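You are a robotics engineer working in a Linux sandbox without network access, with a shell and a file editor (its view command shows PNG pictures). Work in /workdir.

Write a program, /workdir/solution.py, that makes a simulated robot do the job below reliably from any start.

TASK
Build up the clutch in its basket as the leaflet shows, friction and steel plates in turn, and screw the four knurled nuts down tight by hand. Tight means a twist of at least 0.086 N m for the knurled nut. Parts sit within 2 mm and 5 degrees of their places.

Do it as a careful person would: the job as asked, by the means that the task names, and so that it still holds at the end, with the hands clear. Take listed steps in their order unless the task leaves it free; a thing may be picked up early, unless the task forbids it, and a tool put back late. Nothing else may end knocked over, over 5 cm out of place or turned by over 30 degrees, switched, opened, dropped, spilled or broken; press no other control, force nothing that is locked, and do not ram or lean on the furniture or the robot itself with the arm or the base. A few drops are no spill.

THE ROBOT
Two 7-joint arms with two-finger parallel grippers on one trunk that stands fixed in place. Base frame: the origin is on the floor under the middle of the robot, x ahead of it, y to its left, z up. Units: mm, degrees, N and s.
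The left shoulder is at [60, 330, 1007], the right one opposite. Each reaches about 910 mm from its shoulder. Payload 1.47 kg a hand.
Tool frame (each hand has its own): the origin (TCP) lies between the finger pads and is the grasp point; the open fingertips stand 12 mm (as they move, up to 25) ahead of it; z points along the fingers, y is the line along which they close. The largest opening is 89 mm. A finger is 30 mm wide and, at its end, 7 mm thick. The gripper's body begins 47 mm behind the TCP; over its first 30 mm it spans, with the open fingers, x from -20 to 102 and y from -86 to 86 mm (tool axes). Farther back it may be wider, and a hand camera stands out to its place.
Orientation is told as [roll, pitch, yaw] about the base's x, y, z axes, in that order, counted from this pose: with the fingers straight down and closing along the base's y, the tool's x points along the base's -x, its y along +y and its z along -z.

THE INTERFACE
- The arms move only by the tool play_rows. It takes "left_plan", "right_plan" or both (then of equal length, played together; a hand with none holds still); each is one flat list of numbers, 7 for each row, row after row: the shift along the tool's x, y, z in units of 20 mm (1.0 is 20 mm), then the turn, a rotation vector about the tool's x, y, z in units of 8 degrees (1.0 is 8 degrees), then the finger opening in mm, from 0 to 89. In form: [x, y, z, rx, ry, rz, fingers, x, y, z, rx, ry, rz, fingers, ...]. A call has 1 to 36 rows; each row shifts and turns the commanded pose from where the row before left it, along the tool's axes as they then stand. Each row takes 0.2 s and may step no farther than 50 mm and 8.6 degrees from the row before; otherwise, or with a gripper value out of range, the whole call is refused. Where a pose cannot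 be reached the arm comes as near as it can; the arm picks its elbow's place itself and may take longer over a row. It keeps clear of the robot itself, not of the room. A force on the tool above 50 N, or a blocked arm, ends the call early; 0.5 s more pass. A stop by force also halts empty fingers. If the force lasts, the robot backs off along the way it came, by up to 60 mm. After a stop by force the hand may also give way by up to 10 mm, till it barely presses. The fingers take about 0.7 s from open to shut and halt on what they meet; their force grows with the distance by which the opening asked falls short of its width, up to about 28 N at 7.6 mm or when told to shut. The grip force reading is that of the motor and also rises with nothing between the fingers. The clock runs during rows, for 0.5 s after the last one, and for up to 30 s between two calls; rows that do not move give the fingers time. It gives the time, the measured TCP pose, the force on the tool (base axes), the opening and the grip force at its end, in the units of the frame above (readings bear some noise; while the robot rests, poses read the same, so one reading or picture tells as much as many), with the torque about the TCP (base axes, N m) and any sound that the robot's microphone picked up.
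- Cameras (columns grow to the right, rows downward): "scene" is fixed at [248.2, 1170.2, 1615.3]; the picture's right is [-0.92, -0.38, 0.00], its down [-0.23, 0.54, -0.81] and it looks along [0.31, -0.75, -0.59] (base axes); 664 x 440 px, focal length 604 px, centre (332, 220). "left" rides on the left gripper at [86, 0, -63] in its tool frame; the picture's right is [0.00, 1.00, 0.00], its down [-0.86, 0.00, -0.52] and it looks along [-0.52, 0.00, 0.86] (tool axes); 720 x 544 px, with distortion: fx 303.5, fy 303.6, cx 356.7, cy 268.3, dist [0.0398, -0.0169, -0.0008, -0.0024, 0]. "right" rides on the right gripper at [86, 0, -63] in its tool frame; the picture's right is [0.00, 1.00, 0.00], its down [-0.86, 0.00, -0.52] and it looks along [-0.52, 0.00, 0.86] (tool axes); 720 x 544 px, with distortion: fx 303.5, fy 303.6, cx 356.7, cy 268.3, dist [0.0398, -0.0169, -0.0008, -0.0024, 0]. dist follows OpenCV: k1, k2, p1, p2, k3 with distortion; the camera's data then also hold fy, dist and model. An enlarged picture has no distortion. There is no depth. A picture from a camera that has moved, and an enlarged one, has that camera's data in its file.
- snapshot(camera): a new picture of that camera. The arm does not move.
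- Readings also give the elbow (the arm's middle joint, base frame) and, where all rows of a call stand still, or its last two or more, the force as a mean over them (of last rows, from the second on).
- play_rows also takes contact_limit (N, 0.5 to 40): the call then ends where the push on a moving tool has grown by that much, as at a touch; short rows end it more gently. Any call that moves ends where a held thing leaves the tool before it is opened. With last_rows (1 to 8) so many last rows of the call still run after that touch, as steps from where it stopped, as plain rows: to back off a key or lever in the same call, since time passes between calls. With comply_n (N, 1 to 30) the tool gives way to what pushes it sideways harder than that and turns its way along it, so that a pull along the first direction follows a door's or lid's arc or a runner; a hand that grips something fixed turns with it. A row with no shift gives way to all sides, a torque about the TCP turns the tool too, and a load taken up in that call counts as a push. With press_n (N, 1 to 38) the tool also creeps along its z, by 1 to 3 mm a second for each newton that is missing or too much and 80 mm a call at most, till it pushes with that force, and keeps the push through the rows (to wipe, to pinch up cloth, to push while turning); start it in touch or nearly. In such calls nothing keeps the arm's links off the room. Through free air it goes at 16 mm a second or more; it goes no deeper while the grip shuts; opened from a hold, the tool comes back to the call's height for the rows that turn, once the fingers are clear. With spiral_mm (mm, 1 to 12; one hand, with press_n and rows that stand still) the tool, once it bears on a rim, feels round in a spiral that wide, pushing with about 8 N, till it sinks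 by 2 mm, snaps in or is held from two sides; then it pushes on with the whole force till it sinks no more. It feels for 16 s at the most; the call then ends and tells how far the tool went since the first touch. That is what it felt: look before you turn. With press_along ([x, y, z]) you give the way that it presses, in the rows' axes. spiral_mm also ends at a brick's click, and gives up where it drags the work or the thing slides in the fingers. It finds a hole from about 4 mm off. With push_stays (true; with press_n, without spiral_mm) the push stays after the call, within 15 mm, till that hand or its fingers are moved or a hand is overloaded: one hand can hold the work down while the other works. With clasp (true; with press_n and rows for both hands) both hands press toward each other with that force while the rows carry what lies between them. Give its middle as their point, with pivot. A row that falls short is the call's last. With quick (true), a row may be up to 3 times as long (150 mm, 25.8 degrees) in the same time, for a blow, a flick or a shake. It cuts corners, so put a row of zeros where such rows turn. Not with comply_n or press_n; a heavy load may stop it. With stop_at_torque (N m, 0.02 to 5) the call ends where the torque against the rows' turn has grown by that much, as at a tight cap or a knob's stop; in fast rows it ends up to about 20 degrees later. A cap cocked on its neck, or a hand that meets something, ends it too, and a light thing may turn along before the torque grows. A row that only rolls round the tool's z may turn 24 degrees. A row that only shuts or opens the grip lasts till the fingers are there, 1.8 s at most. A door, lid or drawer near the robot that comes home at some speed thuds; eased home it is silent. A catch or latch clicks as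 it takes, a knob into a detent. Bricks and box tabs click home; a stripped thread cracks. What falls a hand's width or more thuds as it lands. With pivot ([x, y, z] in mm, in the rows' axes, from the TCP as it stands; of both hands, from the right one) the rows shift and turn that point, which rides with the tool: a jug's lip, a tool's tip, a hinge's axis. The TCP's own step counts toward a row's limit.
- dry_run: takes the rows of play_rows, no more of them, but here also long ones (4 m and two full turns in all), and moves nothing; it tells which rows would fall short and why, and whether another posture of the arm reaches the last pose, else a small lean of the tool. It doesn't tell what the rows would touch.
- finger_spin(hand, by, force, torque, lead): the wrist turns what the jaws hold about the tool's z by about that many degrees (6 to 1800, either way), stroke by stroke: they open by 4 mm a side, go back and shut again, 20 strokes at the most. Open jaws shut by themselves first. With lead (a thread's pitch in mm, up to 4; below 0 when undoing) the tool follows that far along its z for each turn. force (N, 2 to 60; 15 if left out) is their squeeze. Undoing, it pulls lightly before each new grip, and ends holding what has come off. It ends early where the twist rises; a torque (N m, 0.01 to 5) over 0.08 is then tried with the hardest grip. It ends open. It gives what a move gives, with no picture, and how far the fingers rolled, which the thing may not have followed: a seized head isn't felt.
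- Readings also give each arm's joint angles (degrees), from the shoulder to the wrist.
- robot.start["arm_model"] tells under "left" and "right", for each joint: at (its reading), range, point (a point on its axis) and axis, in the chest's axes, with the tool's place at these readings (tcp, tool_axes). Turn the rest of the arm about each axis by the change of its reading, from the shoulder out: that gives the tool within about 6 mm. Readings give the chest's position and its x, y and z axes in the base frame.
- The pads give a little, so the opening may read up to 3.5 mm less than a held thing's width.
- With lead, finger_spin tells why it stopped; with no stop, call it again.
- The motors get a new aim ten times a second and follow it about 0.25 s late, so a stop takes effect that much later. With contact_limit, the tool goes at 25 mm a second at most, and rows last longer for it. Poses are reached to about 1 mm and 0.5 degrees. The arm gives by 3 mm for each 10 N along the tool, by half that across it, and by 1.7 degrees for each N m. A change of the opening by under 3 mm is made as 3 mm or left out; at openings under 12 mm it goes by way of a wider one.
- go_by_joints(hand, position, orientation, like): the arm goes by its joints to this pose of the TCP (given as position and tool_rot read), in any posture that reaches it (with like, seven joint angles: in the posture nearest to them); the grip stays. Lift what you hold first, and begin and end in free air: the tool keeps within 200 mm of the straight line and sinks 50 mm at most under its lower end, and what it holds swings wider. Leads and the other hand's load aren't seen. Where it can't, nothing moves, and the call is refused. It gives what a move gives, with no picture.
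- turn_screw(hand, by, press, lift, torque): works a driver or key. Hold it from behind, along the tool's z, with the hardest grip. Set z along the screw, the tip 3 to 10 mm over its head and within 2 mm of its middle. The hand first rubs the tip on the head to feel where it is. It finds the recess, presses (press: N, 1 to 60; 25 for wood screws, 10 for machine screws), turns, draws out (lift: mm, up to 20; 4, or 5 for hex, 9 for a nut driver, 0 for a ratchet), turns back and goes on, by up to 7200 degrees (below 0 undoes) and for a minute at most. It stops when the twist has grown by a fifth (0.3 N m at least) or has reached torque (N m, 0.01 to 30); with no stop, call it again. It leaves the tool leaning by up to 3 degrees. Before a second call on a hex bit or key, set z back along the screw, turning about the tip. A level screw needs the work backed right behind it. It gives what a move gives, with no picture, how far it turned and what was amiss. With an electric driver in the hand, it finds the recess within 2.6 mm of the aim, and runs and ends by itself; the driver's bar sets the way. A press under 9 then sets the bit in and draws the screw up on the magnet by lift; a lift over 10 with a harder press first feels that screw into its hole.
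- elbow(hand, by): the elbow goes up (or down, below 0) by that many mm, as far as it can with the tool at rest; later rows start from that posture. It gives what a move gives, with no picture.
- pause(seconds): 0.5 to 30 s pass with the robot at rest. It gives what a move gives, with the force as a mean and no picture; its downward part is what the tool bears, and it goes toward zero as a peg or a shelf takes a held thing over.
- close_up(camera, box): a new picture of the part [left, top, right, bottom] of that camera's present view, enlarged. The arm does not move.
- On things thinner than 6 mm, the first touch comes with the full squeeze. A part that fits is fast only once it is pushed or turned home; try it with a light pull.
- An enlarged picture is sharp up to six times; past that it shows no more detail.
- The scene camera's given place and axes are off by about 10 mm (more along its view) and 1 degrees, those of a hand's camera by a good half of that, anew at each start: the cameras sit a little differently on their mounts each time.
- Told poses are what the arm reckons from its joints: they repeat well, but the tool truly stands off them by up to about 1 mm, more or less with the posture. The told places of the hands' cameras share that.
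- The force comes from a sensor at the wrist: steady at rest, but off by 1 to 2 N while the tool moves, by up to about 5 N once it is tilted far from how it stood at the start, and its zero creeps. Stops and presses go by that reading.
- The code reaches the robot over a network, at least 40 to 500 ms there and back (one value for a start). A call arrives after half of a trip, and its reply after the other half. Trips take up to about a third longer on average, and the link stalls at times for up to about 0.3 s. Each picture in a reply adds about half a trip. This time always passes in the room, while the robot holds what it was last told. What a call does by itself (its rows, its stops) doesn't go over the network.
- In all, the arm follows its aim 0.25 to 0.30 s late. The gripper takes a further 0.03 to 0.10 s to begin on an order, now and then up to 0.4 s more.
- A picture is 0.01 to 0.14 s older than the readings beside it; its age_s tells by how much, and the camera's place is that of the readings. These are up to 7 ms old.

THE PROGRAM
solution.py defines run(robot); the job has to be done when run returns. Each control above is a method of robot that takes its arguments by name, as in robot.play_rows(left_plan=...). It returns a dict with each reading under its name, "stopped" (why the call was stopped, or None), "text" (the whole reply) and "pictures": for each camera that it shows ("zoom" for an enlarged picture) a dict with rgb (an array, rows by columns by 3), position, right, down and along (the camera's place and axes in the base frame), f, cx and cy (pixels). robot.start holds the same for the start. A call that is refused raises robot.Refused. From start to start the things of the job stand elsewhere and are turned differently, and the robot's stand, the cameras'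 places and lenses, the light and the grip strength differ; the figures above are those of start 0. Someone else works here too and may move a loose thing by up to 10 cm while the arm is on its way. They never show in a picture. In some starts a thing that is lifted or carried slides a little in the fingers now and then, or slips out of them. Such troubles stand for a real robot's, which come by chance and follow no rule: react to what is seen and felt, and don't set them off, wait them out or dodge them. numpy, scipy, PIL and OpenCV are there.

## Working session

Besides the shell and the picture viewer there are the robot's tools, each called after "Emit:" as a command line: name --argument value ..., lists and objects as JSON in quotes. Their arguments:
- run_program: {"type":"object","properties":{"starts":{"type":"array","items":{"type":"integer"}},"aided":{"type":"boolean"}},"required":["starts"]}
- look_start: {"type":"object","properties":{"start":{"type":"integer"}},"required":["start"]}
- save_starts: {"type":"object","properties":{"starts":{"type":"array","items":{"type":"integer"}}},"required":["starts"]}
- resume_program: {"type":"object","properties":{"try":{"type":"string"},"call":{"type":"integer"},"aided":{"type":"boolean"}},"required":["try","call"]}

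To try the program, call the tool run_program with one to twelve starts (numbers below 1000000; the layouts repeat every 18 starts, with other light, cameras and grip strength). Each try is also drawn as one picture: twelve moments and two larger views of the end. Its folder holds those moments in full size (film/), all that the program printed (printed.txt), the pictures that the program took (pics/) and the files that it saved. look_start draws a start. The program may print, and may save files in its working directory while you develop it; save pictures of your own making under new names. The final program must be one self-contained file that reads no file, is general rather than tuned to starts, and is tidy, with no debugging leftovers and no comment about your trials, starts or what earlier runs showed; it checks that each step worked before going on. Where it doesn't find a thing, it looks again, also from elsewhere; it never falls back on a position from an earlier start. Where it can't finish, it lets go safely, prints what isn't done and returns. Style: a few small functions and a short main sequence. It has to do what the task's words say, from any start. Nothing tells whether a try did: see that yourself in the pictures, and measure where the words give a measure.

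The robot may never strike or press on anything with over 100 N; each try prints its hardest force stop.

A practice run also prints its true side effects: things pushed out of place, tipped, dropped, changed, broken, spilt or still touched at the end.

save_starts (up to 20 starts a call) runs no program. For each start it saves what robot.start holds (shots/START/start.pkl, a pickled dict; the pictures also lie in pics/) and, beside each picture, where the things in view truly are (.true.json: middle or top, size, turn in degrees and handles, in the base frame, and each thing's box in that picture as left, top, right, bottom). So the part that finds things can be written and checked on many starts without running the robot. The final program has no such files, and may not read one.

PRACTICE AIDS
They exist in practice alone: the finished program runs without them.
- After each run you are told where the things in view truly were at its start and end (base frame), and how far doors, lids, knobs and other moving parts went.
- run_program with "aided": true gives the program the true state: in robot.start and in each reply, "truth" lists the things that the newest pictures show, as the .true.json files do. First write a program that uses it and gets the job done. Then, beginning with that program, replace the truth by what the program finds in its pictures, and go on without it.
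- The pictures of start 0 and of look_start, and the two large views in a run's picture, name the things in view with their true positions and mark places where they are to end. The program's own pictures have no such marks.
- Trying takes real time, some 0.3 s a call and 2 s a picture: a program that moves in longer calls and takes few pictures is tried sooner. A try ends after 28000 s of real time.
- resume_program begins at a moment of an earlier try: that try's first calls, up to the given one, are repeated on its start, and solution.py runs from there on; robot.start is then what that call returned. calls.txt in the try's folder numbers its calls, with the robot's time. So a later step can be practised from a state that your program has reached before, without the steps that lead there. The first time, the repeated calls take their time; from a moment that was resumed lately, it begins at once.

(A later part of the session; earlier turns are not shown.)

```bash
cd /workdir; wc src/*.py; cat src/a_geo.py
```

```text
  151   985  6644 src/a_geo.py
  163  1170  8554 src/b_see.py
  132   771  6135 src/c_arm.py
  616  3578 27267 src/d_job.py
 1062  6504 48600 total
"""Build up a motorcycle clutch in its basket and screw its four knurled nuts down.

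The parts are found by fitting models of their edges to the hand cameras' pictures.
Poses are 4x4 matrices in the base frame, in mm and degrees.  A part's origin is the
middle of its underside.
"""
from dataclasses import dataclass
from itertools import product

import cv2
import numpy as np
from numpy.linalg import inv, norm
from scipy.ndimage import maximum_filter
from scipy.optimize import least_squares
from scipy.spatial.transform import Rotation


class Trouble(Exception):
    """A step did not work."""


# ---------------------------------------------------------------- poses

def shift(x=0., y=0., z=0., rx=0., ry=0., rz=0.):
    """The pose with this place and rotation vector."""
    pose = np.eye(4)
    pose[:3, :3] = Rotation.from_rotvec([rx, ry, rz], degrees=True).as_matrix()
    pose[:3, 3] = x, y, z
    return pose


def between(a, b):
    """The six numbers of the shift that leads from pose a to pose b."""
    step = inv(a) @ b
    return np.r_[step[:3, 3], Rotation.from_matrix(step[:3, :3]).as_rotvec(degrees=True)]


def raised(pose, height):
    return shift(z=height) @ pose


def yaw_of(pose):
    return np.degrees(np.arctan2(pose[1, 0], pose[0, 0]))


def tilt_of(pose):
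    return np.degrees(np.arccos(np.clip(pose[2, 2], -1, 1)))


def apart(a, b):
    """The level distance between two poses."""
    return norm(a[:2, 3] - b[:2, 3])


def wrap(angle, period=360.):
    return (angle + period / 2) % period - period / 2


def hand_pose(point, heading, lean, ahead=0.):
    """Fingers down and leaning toward the heading, with the point that far ahead of the TCP."""
    return shift(*point, rz=heading) @ shift(ry=-lean) @ shift(rx=180) @ shift(z=-ahead)


# ---------------------------------------------------------------- the parts' edges
# An edge model has one row for each sample: a point and the edge's direction there.

def arc(radius, z, count, start=0, end=360, x=0):
    a = np.radians(start + (np.arange(count) + .5) * (end - start) / count)
    return np.c_[x + radius * np.cos(a), radius * np.sin(a), z + 0 * a, -np.sin(a), np.cos(a), 0 * a]


def line(p, q, count):
    way = np.subtract(q, p)
    return np.c_[p + np.outer((np.arange(count) + .5) / count, way), np.tile(way / norm(way), (count, 1))]


def tooth(root, tip, half, z, count):
    return np.vstack([line((tip, -.85 * half, z), (tip, .85 * half, z), count + 1)]
                     + [line((root, y, z), (tip, y, z), count) for y in (half, -half)])


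def placed(edges, pose):
    return np.c_[edges[:, :3] @ pose[:3, :3].T + pose[:3, 3], edges[:, 3:] @ pose[:3, :3].T]


def around(count, *edges, start=0):
    return np.vstack([placed(np.vstack(edges), shift(rz=start + 360 * i / count)) for i in range(count)])


def drum(radius, start, end, height):
    """A cylinder that lies along x with its axis at that height, as seen from above."""
    return np.vstack([line((start, y, height), (end, y, height), int(end - start)) for y in (radius, -radius)]
                     + [placed(arc(radius, x, int(2 * radius), 110, 250), shift(z=height, ry=90)) for x in (start, end)])


@dataclass(eq=False)
class Part:
    name: str
    edges: np.ndarray
    period: float       # the turn after which it looks the same; 0 if it is round
    colour: tuple       # ranges of hue and saturation
    face: tuple         # radius and height of a ring on it that has this colour
    rest: float         # how high above the bench it is laid out
    width: float = 0    # the fingers' opening when they meet it

    @property
    def radius(self):
        return norm(self.edges[:, :2], axis=1).max()

    @property
    def middle(self):
        return np.r_[0, 0, self.edges[:, 2].mean(), 1]


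ANY, GREY, DARK = (0, 360, 0, 1), (0, 360, 0, .3), (0, 360, 0, .42)
BROWN, BRASS, GREEN, BLUE = (3, 34, .17, .8), (28, 70, .15, 1), (65, 170, .13, 1), (195, 250, .3, 1)
RAILS, BOARD = 9, 18                  # the tops of the plates' racks and of the small parts' board
SPLINES, RIM, KNOB, STUD_TOP = 21.4, 30, 43.5, 58    # heights in the clutch, from the basket's floor

BASKET = Part('basket', np.vstack([
    around(8, arc(54.1, RIM, 8, 11, 34), arc(56.9, RIM, 8, 11, 34), arc(52.6, 28, 8, 11, 34),
           *[line((52.8, y, z), (55.8, y, z), 4) for y, z in ((9, RIM), (-9, RIM), (7.5, 28), (-7.5, 28))]),
    arc(3.15, 20.2, 20), around(4, arc(7, 20.2, 5, 20, 70), tooth(7.2, 9.5, .9, 20.2, 3))]), 90, GREY, (25, 0), 37)
HUB = Part('hub', np.vstack([
    arc(51, 3.3, 100), arc(32.05, 21.4, 80), arc(12.9, 21, 40),
    around(12, arc(35.6, 21.4, 4, 7, 23), tooth(36, 39.55, 1.25, 21.4, 2)),
    around(4, arc(1.9, STUD_TOP, 12, x=25.1), start=45)]), 90, GREY, (34, 21.4), 0, 56)
FRICTION = Part('friction plate', around(
    8, arc(40.6, 3, 12, 0, 45), arc(51.55, 3, 8, 9, 36), tooth(52, 57.55, 6.35, 3, 4)), 45, BROWN, (46, 3), RAILS, 63)
STEEL = Part('steel plate', around(
    12, arc(50.9, 2, 10, 0, 30), arc(40, 2, 3, -6, 6),
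    placed(tooth(39.3, 36.9, 5.25, 2, 3), shift(rz=15))), 30, GREY, (46, 2), RAILS, 55)
STEEL_RIM = Part('steel plate', arc(50.9, 2, 120), 0, GREY, (46, 2), RAILS)   # the hub hides its teeth
PRESSURE = Part('pressure plate', np.vstack([
    arc(50.6, 4.4, 100), arc(11.5, 22, 40), around(4, arc(31.1, 4.4, 6, 11, 30), arc(31.1, 4.4, 6, 60, 79)),
    around(4, arc(4.7, 5, 16, x=25.1), arc(8.5, 5, 20, x=25.1), start=45)]), 90, BLUE, (42, 4.4), RAILS, 25)
# A round part is fitted with its x toward the camera, on which side its lower edges show.
LIFTER = Part('lifter', np.vstack([
    arc(8, 23.6, 40), arc(8, 16, 12, -55, 55), arc(2.7, 0, 6, -55, 55)]), 0, DARK, (4, 25), BOARD - 15.7, 16)
SPRING = Part('spring', np.vstack([
    arc(7.22, 24, 40), arc(5, 24, 28), arc(7.22, 0, 14, -55, 55)]), 0, GREEN, (6.1, 24), BOARD, 14.5)
NUT = Part('nut', np.vstack([
    arc(7.85, 13.6, 40), arc(3.2, 14, 24), arc(8.45, .2, 14, -55, 55)]), 0, BRASS, (5.5, 14), BOARD, 16)
STUD = Part('stud', np.vstack([arc(1.9, 0, 16), arc(3, -1.1, 24)]), 0, ANY, (1, 0), 0)
HOLE = Part("lifter's hole", np.vstack([arc(4.8, 0, 30), arc(3.7, -1.1, 24)]), 0, ANY, (7, 0), BOARD)
# A fallen part has its x toward its top, and its origin under the stretch by which it is gripped.
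FALLEN = {
    LIFTER: Part('fallen lifter', np.vstack([drum(8, -4.5, 4.5, 8), drum(2.7, -20.5, -4.5, 8)]),
                 360, DARK, (3, 15), BOARD, 16),
    SPRING: Part('fallen spring', drum(7.2, -12, 12, 7.2), 180, GREEN, (4, 13), BOARD, 14.5),
    NUT: Part('fallen nut', np.vstack([drum(8.45, -7, -5, 8.3), drum(7.9, -5, 7, 8.3)]), 360, BRASS, (4, 15), BOARD, 16)}
```

```bash
cd /workdir; cat src/b_see.py
```

```text
# ---------------------------------------------------------------- seeing

# How far a fit may depart from its guess: x, y, z and the turns about them.
RESTING = (5, 5, .02, .01, .01, 5)
LEVEL = (5, 5, 5, .01, .01, 5)
FREE = (5, 5, 5, 5, 5, 5)


class View:
    """An enlarged picture and the pose of the camera that took it."""

    def __init__(self, picture, mount):
        u, _, vt = np.linalg.svd(np.column_stack([picture[axis] for axis in ('right', 'down', 'along')]))
        self.told = shift(*picture['position'])
        self.told[:3, :3] = u @ vt
        self.pose = self.told @ mount
        self.focal, self.centre = picture['f'], np.array([picture['cx'], picture['cy']])
        self.rgb = picture['rgb']
        self.image = cv2.GaussianBlur(16 * np.sqrt(self.rgb.astype(np.float32)), (0, 0), .8)

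    def pixels(self, points):
        q = (points - self.pose[:3, 3]) @ self.pose[:3, :3]
        return self.centre + self.focal * q[..., :2] / np.maximum(q[..., 2:], 1)

    def sample(self, pixels):
        at = pixels.astype(np.float32)
        return cv2.remap(self.image, at[..., 0], at[..., 1], cv2.INTER_LINEAR, borderMode=cv2.BORDER_REPLICATE)

    def shows(self, pixels):
        return ((pixels > 3) & (pixels < np.array(self.image.shape[1::-1]) - 4)).all(-1)

    def from_above(self, pose, half, step):
        """The square round a pose in its own plane, as if seen from straight above."""
        span = np.arange(-half, half + 1) * step
        pixels = self.pixels(pose[:3, 3] + span[:, None, None] * pose[:3, 1] + span[:, None] * pose[:3, 0])
        return self.sample(pixels), self.shows(pixels)

    def nearest_edges(self, edges, reach):
        """For each sample: the pixel of the edge within reach, the edge's normal and its weight."""
        at = self.pixels(edges[:, :3])
        along = self.pixels(edges[:, :3] + .1 * edges[:, 3:]) - at
        along /= norm(along, axis=1, keepdims=True) + 1e-9
        normal = along @ [[0, 1], [-1, 0]]
        offsets = np.arange(-reach - 2, reach + 2.1, .5)
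        across = at[:, None] + offsets[:, None] * normal[:, None]
        profile = np.mean([self.sample(across + k * along[:, None]) for k in (-2, 0, 2)], axis=0)
        slope = norm(profile[:, 2:] - profile[:, :-2], axis=-1)
        before, here, after, offsets = slope[:, :-2], slope[:, 1:-1], slope[:, 2:], offsets[2:-2]
        merit = (here >= after) * (here > before) * here / (here + 10) * np.exp(-(offsets / reach) ** 2)
        best = np.arange(len(at)), merit.argmax(1)
        bend = np.minimum(before[best] - 2 * here[best] + after[best], -1e-6)
        offset = offsets[best[1]] + np.clip((before[best] - after[best]) / bend / 4, -.25, .25)
        weight = self.shows(at) * (merit[best] > 0) * np.clip((here[best] - 2) / 8, 0, 1)
        return at + offset[:, None] * normal, normal, weight

    def has_colour(self, part, pose):
        ring = self.pixels(placed(arc(*part.face, 60), pose)[None, :, :3])
        rgb = np.median((self.sample(ring)[0] / 16) ** 2, axis=0)
        hue, saturation, _ = cv2.cvtColor(rgb[None, None] / 255, cv2.COLOR_RGB2HSV)[0, 0]
        glare = part is NUT and rgb[1] > 205
        return glare or part.colour[0] <= hue <= part.colour[1] and part.colour[2] <= saturation <= part.colour[3]

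    def clutter(self, pose, half):
        """From above, at 1 mm a pixel: 0 where the bench is bare, 1 where something less green lies on it."""
        image, _ = self.from_above(pose, half, 1.)
        redness = np.log((image[..., 0] + 8) / (image[..., 1] + 8))
        return np.clip((redness - np.median(redness)) / .05 - .7, 0, 1)

    def facing(self, pose):
        """The turn about its z after which the pose's x points toward the camera."""
        x, y = (inv(pose) @ self.pose)[:2, 3]
        return shift(rz=np.degrees(np.arctan2(y, x)))


def solve(model, spread, reaches):
    """The numbers x for which the (view, edges) pairs of model(x) match, and the share that does."""
    x, stiffness = np.zeros(len(spread)), np.diag(1 / np.square(spread))

    def misses(x):
        return np.concatenate([((view.pixels(edges[:, :3]) - pixel) * normal).sum(1)
                               for (view, edges), (pixel, normal, _) in zip(model(x), seen)])

    for reach in reaches:
        seen = [view.nearest_edges(edges, reach) for view, edges in model(x)]
        weight, miss, step = np.concatenate([s[2] for s in seen]), misses(x), np.zeros(len(x))
        slope = np.column_stack([(misses(x + 1e-3 * e) - miss) / 1e-3 for e in np.eye(len(x))])
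        for _ in range(6):
            weighted = slope.T * weight / (1 + ((miss + slope @ step) / (reach / 4)) ** 2)
            step = -np.linalg.solve(weighted @ slope + stiffness, weighted @ miss + stiffness @ x)
        x = x + step
    return x, np.mean((abs(misses(x)) < 1.2) * weight)


def fit(view, part, guess, spread):
    """The pose near the guess at which the part's edges match the view, and how well they do."""
    turn = np.eye(4)
    if not part.period:
        turn, spread = view.facing(guess), (*spread[:5], .01)
    x, score = solve(lambda x: [(view, placed(part.edges, guess @ turn @ shift(*x)))], spread, (10, 7, 5, 4, 3, 2, 2))
    return guess @ turn @ shift(*x) @ inv(turn), score


def edge_field(image, shown):
    """Each pixel's edge direction, as cosine and sine of twice its angle, weak where it is faint."""
    image = cv2.GaussianBlur(image, (0, 0), .7)
    dx, dy = cv2.Sobel(image, -1, 1, 0), cv2.Sobel(image, -1, 0, 1)
    field = np.dstack([(dy * dy - dx * dx).sum(2), -2 * (dx * dy).sum(2)])
    field *= (shown / ((dx * dx + dy * dy).sum(2) + 1200))[..., None]
    return cv2.GaussianBlur(field, (0, 0), .8)


def likely_poses(view, part, guess, reach):
    """The best few places and turns within reach of the guess, in its plane, for the part's edges."""
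    step = max(part.radius / 50, reach / 300 if part.period else min(.3, reach / 40))
    size, span = int(part.radius / step) + 2, int(reach / step) + 1
    levels = 4 * np.round(part.edges[:, 2] / 4)
    turns = np.arange(0, part.period or 1, 3)
    match = 0
    for level in np.unique(levels) if part.period else [levels.max()]:
        edges = part.edges[levels == level]
        field = edge_field(*view.from_above(guess @ shift(z=edges[:, 2].mean()), size + span, step))
        stencils = np.zeros((len(turns), 2 * size + 1, 2 * size + 1, 2), np.float32)
        for stencil, turn in zip(stencils, turns):
            x, y, _, dx, dy, _ = placed(edges, shift(rz=turn)).T
            cells = tuple(np.round(np.array([y, x]) / step).astype(int) + size)
            np.add.at(stencil, cells, np.c_[dx * dx - dy * dy, 2 * dx * dy] / len(part.edges))
        match = match + np.array([cv2.matchTemplate(field, stencil, cv2.TM_CCORR) for stencil in stencils])
    best = match.max(0)
    rows, columns = np.nonzero((best == maximum_filter(best, size)) & (best > .15))
    return [guess @ shift((c - span) * step, (r - span) * step, rz=wrap(turns[match[:, r, c].argmax()], part.period or 1))
            for _, r, c in sorted(zip(-best[rows, columns], rows, columns))[:16]]


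def spot(view, part, guess, reach, spread=LEVEL, least=.4, heights=(0,)):
    """All poses within reach of the guess at which the view shows the part, the best match first."""
    guesses = [raised(guess, height) for height in heights]
    fits = [fit(view, part, pose, spread) for near in guesses for pose in [near] + likely_poses(view, part, near, reach)]
    fits.sort(key=lambda result: -result[1])
    return [pose for pose, score in fits if score > least and view.has_colour(part, pose)]


def find_mount(views, poses, part):
    """The camera's true pose relative to its told one, from several views of one part."""
    in_camera = [inv(view.pose) @ pose for view, pose in zip(views, poses)]
    leeway = np.array([6, 6, 6, .7, .7, .7])

    def scatter(x):
        places = np.array([(view.told @ shift(*x) @ seen)[:3, 3] for view, seen in zip(views, in_camera)])
        return np.r_[(places - places.mean(0)).ravel() / .3, x / leeway]

    mount = shift(*least_squares(scatter, np.zeros(6), loss='soft_l1').x)
    pose = views[-1].told @ mount @ in_camera[-1]
    pose = shift(*pose[:3, 3], rz=yaw_of(pose))

    def model(x):
        for view in views:
            view.pose = view.told @ mount @ shift(*x[:6])
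        return [(view, placed(part.edges, pose @ shift(*x[6:]))) for view in views]

    x, score = solve(model, (*leeway, *LEVEL), (8, 6, 4, 3, 2, 2))
    return mount @ shift(*x[:6]), pose @ shift(*x[6:]), score
```

```bash
cd /workdir; cat src/c_arm.py; cat dev/build.py dev/debug.py dev/x5.py dev/x1.py
```

```text
# ---------------------------------------------------------------- an arm

CAMERA = shift(86, 0, -63) @ shift(ry=-31.2) @ shift(rz=90)   # in the tool's frame


def tip(opening):
    """How far the fingertips, which swing on an arc, stand ahead of the TCP."""
    return np.sqrt(54.7 ** 2 - (opening / 2 - 9) ** 2) - 30.3


TIP = tip(16)


def lowest_tip(tool, opening=16):
    return tool[2, 3] + tip(opening) * tool[2, 2] - 15 * abs(tool[2, 0]) - (opening / 2 + 7) * abs(tool[2, 1])


def straight(start, end, step=40.):
    """Poses on the way from start to end, one for each row."""
    way = between(start, end)
    rows = int(np.ceil(max(1, norm(way[:3]) / step, norm(way[3:]) / 8.52)))
    return [start @ shift(*way * i / rows) for i in range(1, rows + 1)]


class Arm:
    def __init__(self, robot, side):
        self.robot, self.side, self.reading = robot, side, robot.start
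        self.sign = 1 if side == 'left' else -1
        self.shoulder = np.add(robot.start['chest position'], (60, 330 * self.sign, 0))
        self.aim, self.opening, self.mount = self.pose, 89., np.eye(4)

    def read(self, name):
        return np.array(self.reading[f'{self.side}_{name}'])

    @property
    def pose(self):
        pose = shift(*self.read('position'))
        pose[:3, :3] = Rotation.from_euler('xyz', self.read('tool_rot'), degrees=True).as_matrix() * [-1, 1, -1]
        return pose

    def bearing(self, pose):
        """The heading from the shoulder to a pose."""
        x, y = pose[:2, 3] - self.shoulder[:2]
        return np.degrees(np.arctan2(y, x))

    def reaches(self, tool):
        """Whether the wrist, 247 mm behind the TCP and 76 mm off its axis, can get there."""
        axis = tool[:3, 2]
        wrist = tool[:3, 3] - 247 * axis - self.shoulder
        aside = wrist - (wrist @ axis) * axis
        return norm(wrist - 76 * aside / norm(aside)) < 640 and abs(yaw_of(tool)) < 115

    def within_reach(self, tool):
        """The pose, leaning away from the shoulder by as much more as it takes to reach it."""
        tips = shift(*(tool @ shift(z=TIP))[:3, 3], rz=self.bearing(tool))
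        leaning = [tips @ shift(ry=-more) @ inv(tips) @ tool for more in np.arange(0, 20, .5)]
        return next(filter(self.reaches, leaning), tool)

    def play(self, steps, **options):
        """Go through (pose, opening) steps.  Tells whether they were stopped on the way."""
        starts = [self.aim] + [pose for pose, _ in steps]
        steps = [(pose, opening) for start, (end, opening) in zip(starts, steps) for pose in straight(start, end, 45)]
        for first in range(0, len(steps), 36):
            plan, aims = [], [self.aim]
            for pose, self.opening in steps[first:first + 36]:
                row = between(aims[-1], pose)
                row = np.r_[row[:3].round(1), row[3:].round(2)]
                plan += [*(row / [20, 20, 20, 8, 8, 8]).tolist(), float(self.opening)]
                aims.append(aims[-1] @ shift(*row))
            self.reading, self.aim = self.robot.play_rows(**{f'{self.side}_plan': plan}, **options), aims[-1]
            if 'press_n' in options:
                self.aim = self.pose
            if self.reading['stopped'] or 'out of reach' in self.reading['text']:
                here = self.pose
                passed = [a @ shift(*between(a, b) * t) for a, b in zip(aims, aims[1:]) for t in np.linspace(0, 1, 11)]
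                nearest = min(passed, key=lambda pose: norm(between(pose, here)))
                self.aim = nearest if norm(between(nearest, here)) < 3 else here
                return True
        return False

    def rows(self, *poses, opening=None, step=40., rest=2):
        way = [self.aim]
        for pose in poses:
            way += straight(way[-1], pose, step)
        return [(pose, self.opening if opening is None else opening) for pose in way[1:] + way[-1:] * rest]

    def go(self, *poses, rest=2, **how):
        """Move through free air.  After a longer rest, the aim is drawn toward where the arm really is."""
        if self.play(self.rows(*map(self.within_reach, poses), rest=rest, **how)):
            raise Trouble(f'the {self.side} arm was stopped on its way')
        if rest > 2:
            self.aim = self.aim @ shift(*.6 * between(self.aim, self.pose))

    def travel(self, pose, floor, **how):
        """Go up to the floor's height if the fingers are lower, across, and then down to the pose."""
        start, end = (raised(p, max(0, floor - lowest_tip(p))) for p in (self.aim, pose))
        self.go(*[p for p, q in ((start, self.aim), (end, pose)) if p[2, 3] > q[2, 3] + .5], pose, **how)

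    def settle(self, pose, within=.5):
        """Go to the pose and take out what the arm stands off it."""
        for _ in range(4):
            if norm((self.pose - self.within_reach(pose))[:3, 3] * (1, 1, .5)) > within:
                self.go(pose, rest=3)

    def lower(self, depth, limit=4.):
        """Go down gently until something is felt.  Tells how far short of the depth it stopped."""
        goal = raised(self.aim, -depth)
        self.play(self.rows(goal, step=5.), contact_limit=limit)
        return self.pose[2, 3] - goal[2, 3]

    def jaws(self, opening):
        self.play(self.rows(opening=opening, rest=3))
        return self.read('gripper_width')

    def look(self, point, size):
        """An enlarged picture round the point, size mm high there."""
        camera = self.pose @ CAMERA @ self.mount
        q = (inv(camera) @ np.r_[point[:3], 1])[:3]
        half = min(152 * size / q[2], 270) * np.array([1.32, 1])
        centre = np.clip((357, 268) + 303.5 * q[:2] / q[2], half, (720, 544) - half)
        box = np.r_[centre - half, centre + half].tolist()
        return View(self.robot.close_up(camera=self.side, box=box)['pictures']['zoom'], self.mount)

    def unfold(self):
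        """Turn the hand until its camera is on the far side, and stand by."""
        self.go(hand_pose((520, 320 * self.sign, 1050), -95 * self.sign, 0), rest=0)
        self.stand_by()

    def stand_by(self):
        self.travel(hand_pose((520, 370 * self.sign, 1000), 0, 0), 900, rest=0)
import sys,base64,argparse,pickle
p=argparse.ArgumentParser(); p.add_argument('--stop'); p.add_argument('--resume'); p.add_argument('--truth',action='store_true'); p.add_argument('--clean',action='store_true'); p.add_argument('--extra'); a=p.parse_args()
s=''.join(open(f'/workdir/src/{n}.py').read() for n in ('a_geo','b_see','c_arm','d_job'))
if not a.clean:
    r=base64.b64encode(open(a.resume,'rb').read()) if a.resume else None
    if r: print('resume at call',pickle.load(open(a.resume,'rb'))['calls'])
    s+=f'\n\nSTOP={a.stop!r}; TRUTH={a.truth}; RESUME={r!r}\n'+open('/workdir/dev/debug.py').read()
    if a.extra: s+=open(a.extra).read()
compile(s,'solution.py','exec'); open('/workdir/solution.py','w').write(s)


# ======================= development instrumentation =======================
import pickle, time, traceback, base64
np.set_printoptions(precision=2, suppress=True, linewidth=200)
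LOG = open('log.txt', 'w'); STATE = dict(n=0, clock=0, calls=0, t0=time.time(), robot=None, work=None)
def log(*a): print(f"[{STATE['calls']:4d} {STATE['clock']:6.1f}]", *a, file=LOG, flush=True)
def v6(M):
    return np.r_[M[:3, 3], yaw_of(M), tilt_of(M) if M[2, 2] > 0 else 180 - tilt_of(M)]
class Spy:
    def __init__(s, r): s._r = r; s.start = r.start; s.Refused = r.Refused
    def __getattr__(s, k):
        f = getattr(s._r, k)
        def g(**kw):
            r = f(**kw); STATE['calls'] += 1; STATE['clock'] = r.get('clock', STATE['clock'])
            if r.get('stopped'): log('   STOP', str(r['stopped'])[:150])
            t = r.get('text', '')
            for line in t.split('\n'):
                if any(w in line.lower() for w in ('sound', 'heard', 'short', 'thud', 'click', 'crack')): log('   TEXT', line[:200])
            return r
        return g
_look = Arm.look
def look(s, point, size):
    v = _look(s, point, size); STATE['n'] += 1; v.n = STATE['n']
    cv2.imwrite(f'v{v.n:03d}.jpg', v.rgb[:, :, ::-1], [cv2.IMWRITE_JPEG_QUALITY, 95])
    pickle.dump(dict(told=v.told, pose=v.pose, focal=v.focal, centre=v.centre, tool=s.pose, width=s.read('gripper_width')), open(f'v{v.n:03d}.pkl', 'wb'))
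    STATE['view'] = v
    return v
Arm.look = look
def draw(v, part, poses):
    im = v.rgb[:, :, ::-1].copy()
    for p in poses:
        p = p if part.period else p @ v.facing(p)
        for u in v.pixels(placed(part.edges, p)[:, :3]): cv2.circle(im, tuple(np.clip(u * 16, -1e5, 1e5).astype(int).tolist()), 12, (0, 0, 255), -1, cv2.LINE_AA, 4)
    cv2.imwrite(f'd{v.n:03d}.jpg', im)
_fit = fit
def fit(view, part, guess, spread):
    p, s = _fit(view, part, guess, spread); STATE.setdefault('scores', []).append(round(float(s), 2)); return p, s
_spot = spot
def spot(view, part, guess, reach, *a, **k):
    STATE['scores'] = []; r = _spot(view, part, guess, reach, *a, **k)
    if reach == 55: log(f'  near v{view.n}', part.name, [p[:2, 3].round().astype(int).tolist() for p in r][:6])
    elif reach < 100: draw(view, part, r); log(f'  spot v{view.n}', part.name, [v6(p) for p in r[:2]], 'off', between(guess, r[0])[:3] if r else '', sorted(STATE['scores'])[::-1][:3])
    elif r: log(f'  spot v{view.n}', part.name, [p[:3, 3].round().astype(int).tolist() for p in r])
    return r
TRUE = {'hub': 'clutch hub', 'lifter': 'clutch lifter', 'spring': 'clutch spring', 'nut': 'knurled nut'}
def truth(arm, part, pose):
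    if 'truth' not in STATE['robot'].start or not TRUTH: return ''
    t = [t for t in STATE['robot'].snapshot(camera=arm.side).get('truth', []) if t['name'] == TRUE.get(part.name, part.name)]
    if not t: return 'truth none'
    t = min(t, key=lambda t: norm(np.array(t['centre']) - pose[:3, 3]))
    return f"truth {t['centre']} yaw {t['yaw']} tilt {t['tilt']}"
_in_hand = in_hand
def in_hand(arm, part, grasp):
    STATE['scores'] = []
    try:
        g = _in_hand(arm, part, grasp)
    except Trouble:
        log('  in_hand FAILED', STATE['n'], STATE['scores'], 'w', arm.read('gripper_width'), truth(arm, part, arm.pose)); raise
    p = arm.pose @ inv(g); q = arm.pose @ inv(grasp); draw(STATE['view'], part, [p])
    d = np.r_[(inv(arm.pose) @ p)[:3, 3] - (inv(arm.pose) @ q)[:3, 3], tilt_of(inv(q) @ p), wrap(yaw_of(inv(q) @ p), part.period) if part.period else 0]
    log(f"  in_hand v{STATE['n']}", part.name, v6(p), 'moved(tool)', d, max(STATE['scores']), 'w', arm.read('gripper_width'), truth(arm, part, p))
    return g
def wrap_method(name):
    f = getattr(Arm, name)
    def g(s, *a, **k):
        r = f(s, *a, **k)
        log('  ', s.side[0], name, [round(float(x), 1) for x in a if np.ndim(x) == 0], '->', None if r is None else np.round(r, 1), v6(s.pose), 'err', s.pose[:3, 3] - s.aim[:3, 3], 'F', s.read('force'), 'w', s.read('gripper_width'), s.read('grip_force'))
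        return r
    setattr(Arm, name, g)
for _n in ('lower', 'jaws'): wrap_method(_n)
def wrap_function(name, show):
    f = globals()[name]
    def g(*a, **k):
        r = f(*a, **k); log('  ', name, *show(r, *a)); return r
    globals()[name] = g
wrap_function('find_mount', lambda r, *a: (between(np.eye(4), r[0]), v6(r[1]), round(r[2], 2)))
def nut_truth(arm):
    if 'truth' not in STATE['robot'].start or not TRUTH: return ''
    p = (arm.pose @ shift(z=TIP))[:2, 3]
    return [(t['centre'], t['yaw']) for t in STATE['robot'].snapshot(camera='left').get('truth', []) if t['name'] == 'knurled nut' and norm(np.array(t['centre'][:2]) - p) < 10]
_twist = Wrench.twist
def twist(s):
    r = _twist(s); log('   twist', round(float(r), 3), s.point, 'grip', STATE.get('gf'), nut_truth(s.arm)); return r
Wrench.twist = twist
_spin = Wrench.spin
def spin(s, held=False):
    _spin(s, held); a = s.arm; STATE['gf'] = a.read('grip_force')
    log('   spin', *((s.lean, s.sweep) if held else ()), s.point, round(float(s.torque()), 3), 'F', a.read('force'), 'w', a.read('gripper_width'), 'err', a.pose[:3, 3] - a.aim[:3, 3])
Wrench.spin = spin
def restore(work):
    d = pickle.loads(base64.b64decode(RESUME)); STATE['calls'] = d['calls']
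    for k, v in d['work'].items(): setattr(work, k, v)
    work.loose = {p: d['loose'].get(p.name, []) for p in LOOSE}
    work.vacated = {p: d['vacated'][p.name] for p in LOOSE if p.name in d.get('vacated', {})}
    for a in (work.left, work.right):
        for k, v in d[a.side].items(): setattr(a, k, v)
        if norm(between(a.aim, a.pose)) > 3: a.aim = a.pose; a.opening = float(a.read('gripper_width'))
    work.busy = getattr(work, d['busy'])
    return d
_steps = steps
def steps(work):
    STATE['work'] = work; skip = RESUME is not None
    if skip: d = restore(work)
    for item in _steps(work):
        if skip and item[0] != d['name']: continue
        skip = False
        log('==', item[0], f"real {time.time() - STATE['t0']:.0f}")
        if work.busy:
            pickle.dump(dict(name=item[0], calls=STATE['calls'], work={k: v for k, v in vars(work).items() if k not in ('left', 'right', 'loose', 'busy', 'vacated', 'taken')}, vacated={p.name: v for p, v in work.vacated.items()}, loose={p.name: v for p, v in work.loose.items()}, busy=work.busy.side,
                         **{a.side: dict(aim=a.aim, opening=a.opening, mount=a.mount) for a in (work.left, work.right)}), open('state_' + item[0].split(' (')[0].replace(' ', '_') + '.pkl', 'wb'))
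        if item[0] == STOP: print('stopped before', STOP); return
        yield item
_Trouble_init = Trouble.__init__
def _ti(s, *a): _Trouble_init(s, *a); log('!! TROUBLE', *a)
Trouble.__init__ = _ti
_run = run
def run(robot):
    STATE['robot'] = robot = Spy(robot)
    if RESUME is not None: robot.start = {**robot.start, 'chest position': [0, 0, 1007]}
    try: _run(robot)
    except Exception: log(traceback.format_exc()); print(traceback.format_exc()[-400:])
    log('end', f"real {time.time() - STATE['t0']:.0f}")
# test: topple parts, then let the program stand them up
_steps5 = steps
def show(name):
    r = STATE['robot'].snapshot(camera='scene'); c = STATE['robot'].close_up(camera='scene', box=[230, 100, 530, 320])
    cv2.imwrite(name + '.jpg', c['pictures']['zoom']['rgb'][:, :, ::-1])
def truths(work, part):
    t = STATE['robot'].snapshot(camera='left').get('truth', [])
    log('  TRUTH', [(x['centre'], x['yaw'], x['tilt']) for x in t if x['name'] == TRUE[part.name]])
def topple(work, part, x, y, heading):
    arm = work.left
    g = take(work, part, hand_pose((0, 0, {LIFTER: 21, SPRING: 15, NUT: 7}[part]), 0, 0, TIP), 0)
    tool = hand_pose((x, y, work.bench + 18), heading, 60, TIP)
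    arm.travel(raised(tool, 40), work.bench + CARRY, rest=3); arm.lower(40, 2)
    show(f'topple_{part.name}')
    let_go(work, 24)
    work.loose[part] = []
    work.look_down(arm, (x, y, work.bench), 100); truths(work, part)
_feed = feed
def feed(arm, depth, *a):
    _feed(arm, depth, *a)
    if depth == 50: show(f'stand_{STATE["n"]}'); log('   J', arm.read('joint angles'))
def test(work, part, *where):
    topple(work, part, *where)
    survey(work, 0, part)
    for _ in range(2):
        try:
            fallen = look_for(work, FALLEN[part])
            if not fallen: log('NOT FOUND'); return
            stand_up(work, part, fallen[0])
            work.loose[part] = work.loose[part][-1:]
            log('RESULT', part.name, bool(look_for(work, part))); truths(work, part)
            break
        except Trouble: put_back(work); survey(work, 1, part)
    if part is SPRING:
        work.loose[part] = [shift(*work.vacated[HUB][0][:2, 3], work.bench + 18)]
        g = take(work, part, hand_pose((0, 0, 15), 0, 16, TIP), 0)
        descend(work, work.left, work.vacated[SPRING][0] @ shift(rz=-yaw_of(g)) @ g); let_go(work, 21)
    survey(work, 0)
def steps(work):
    for item in _steps5(work):
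        yield item
        if item[0] == 'the hub': break
    k = int(abs(work.hub[0, 3]) * 10) % 3
    yield 'lifter', test, (LIFTER, 600, 260, (-40, 0, 30)[k])
    yield 'spring', test, (SPRING, 640, 240, (0, 30, -40)[k])
    yield 'nut', test, (NUT, 610, 250, (30, -40, 0)[k])
_install = install
def install(work, part, seat, *a):
    p = _install(work, part, seat, *a)
    if TRUTH:
        t = [t for t in STATE['robot'].snapshot(camera='left').get('truth', []) if norm(np.array(t['centre'][:2]) - seat[:2, 3]) < 10 and t['name'] == TRUE.get(part.name, part.name)]
        log('  TRUTH', [(t['name'][:10], t['centre'], t['tilt']) for t in t][-1:])
    return p
```

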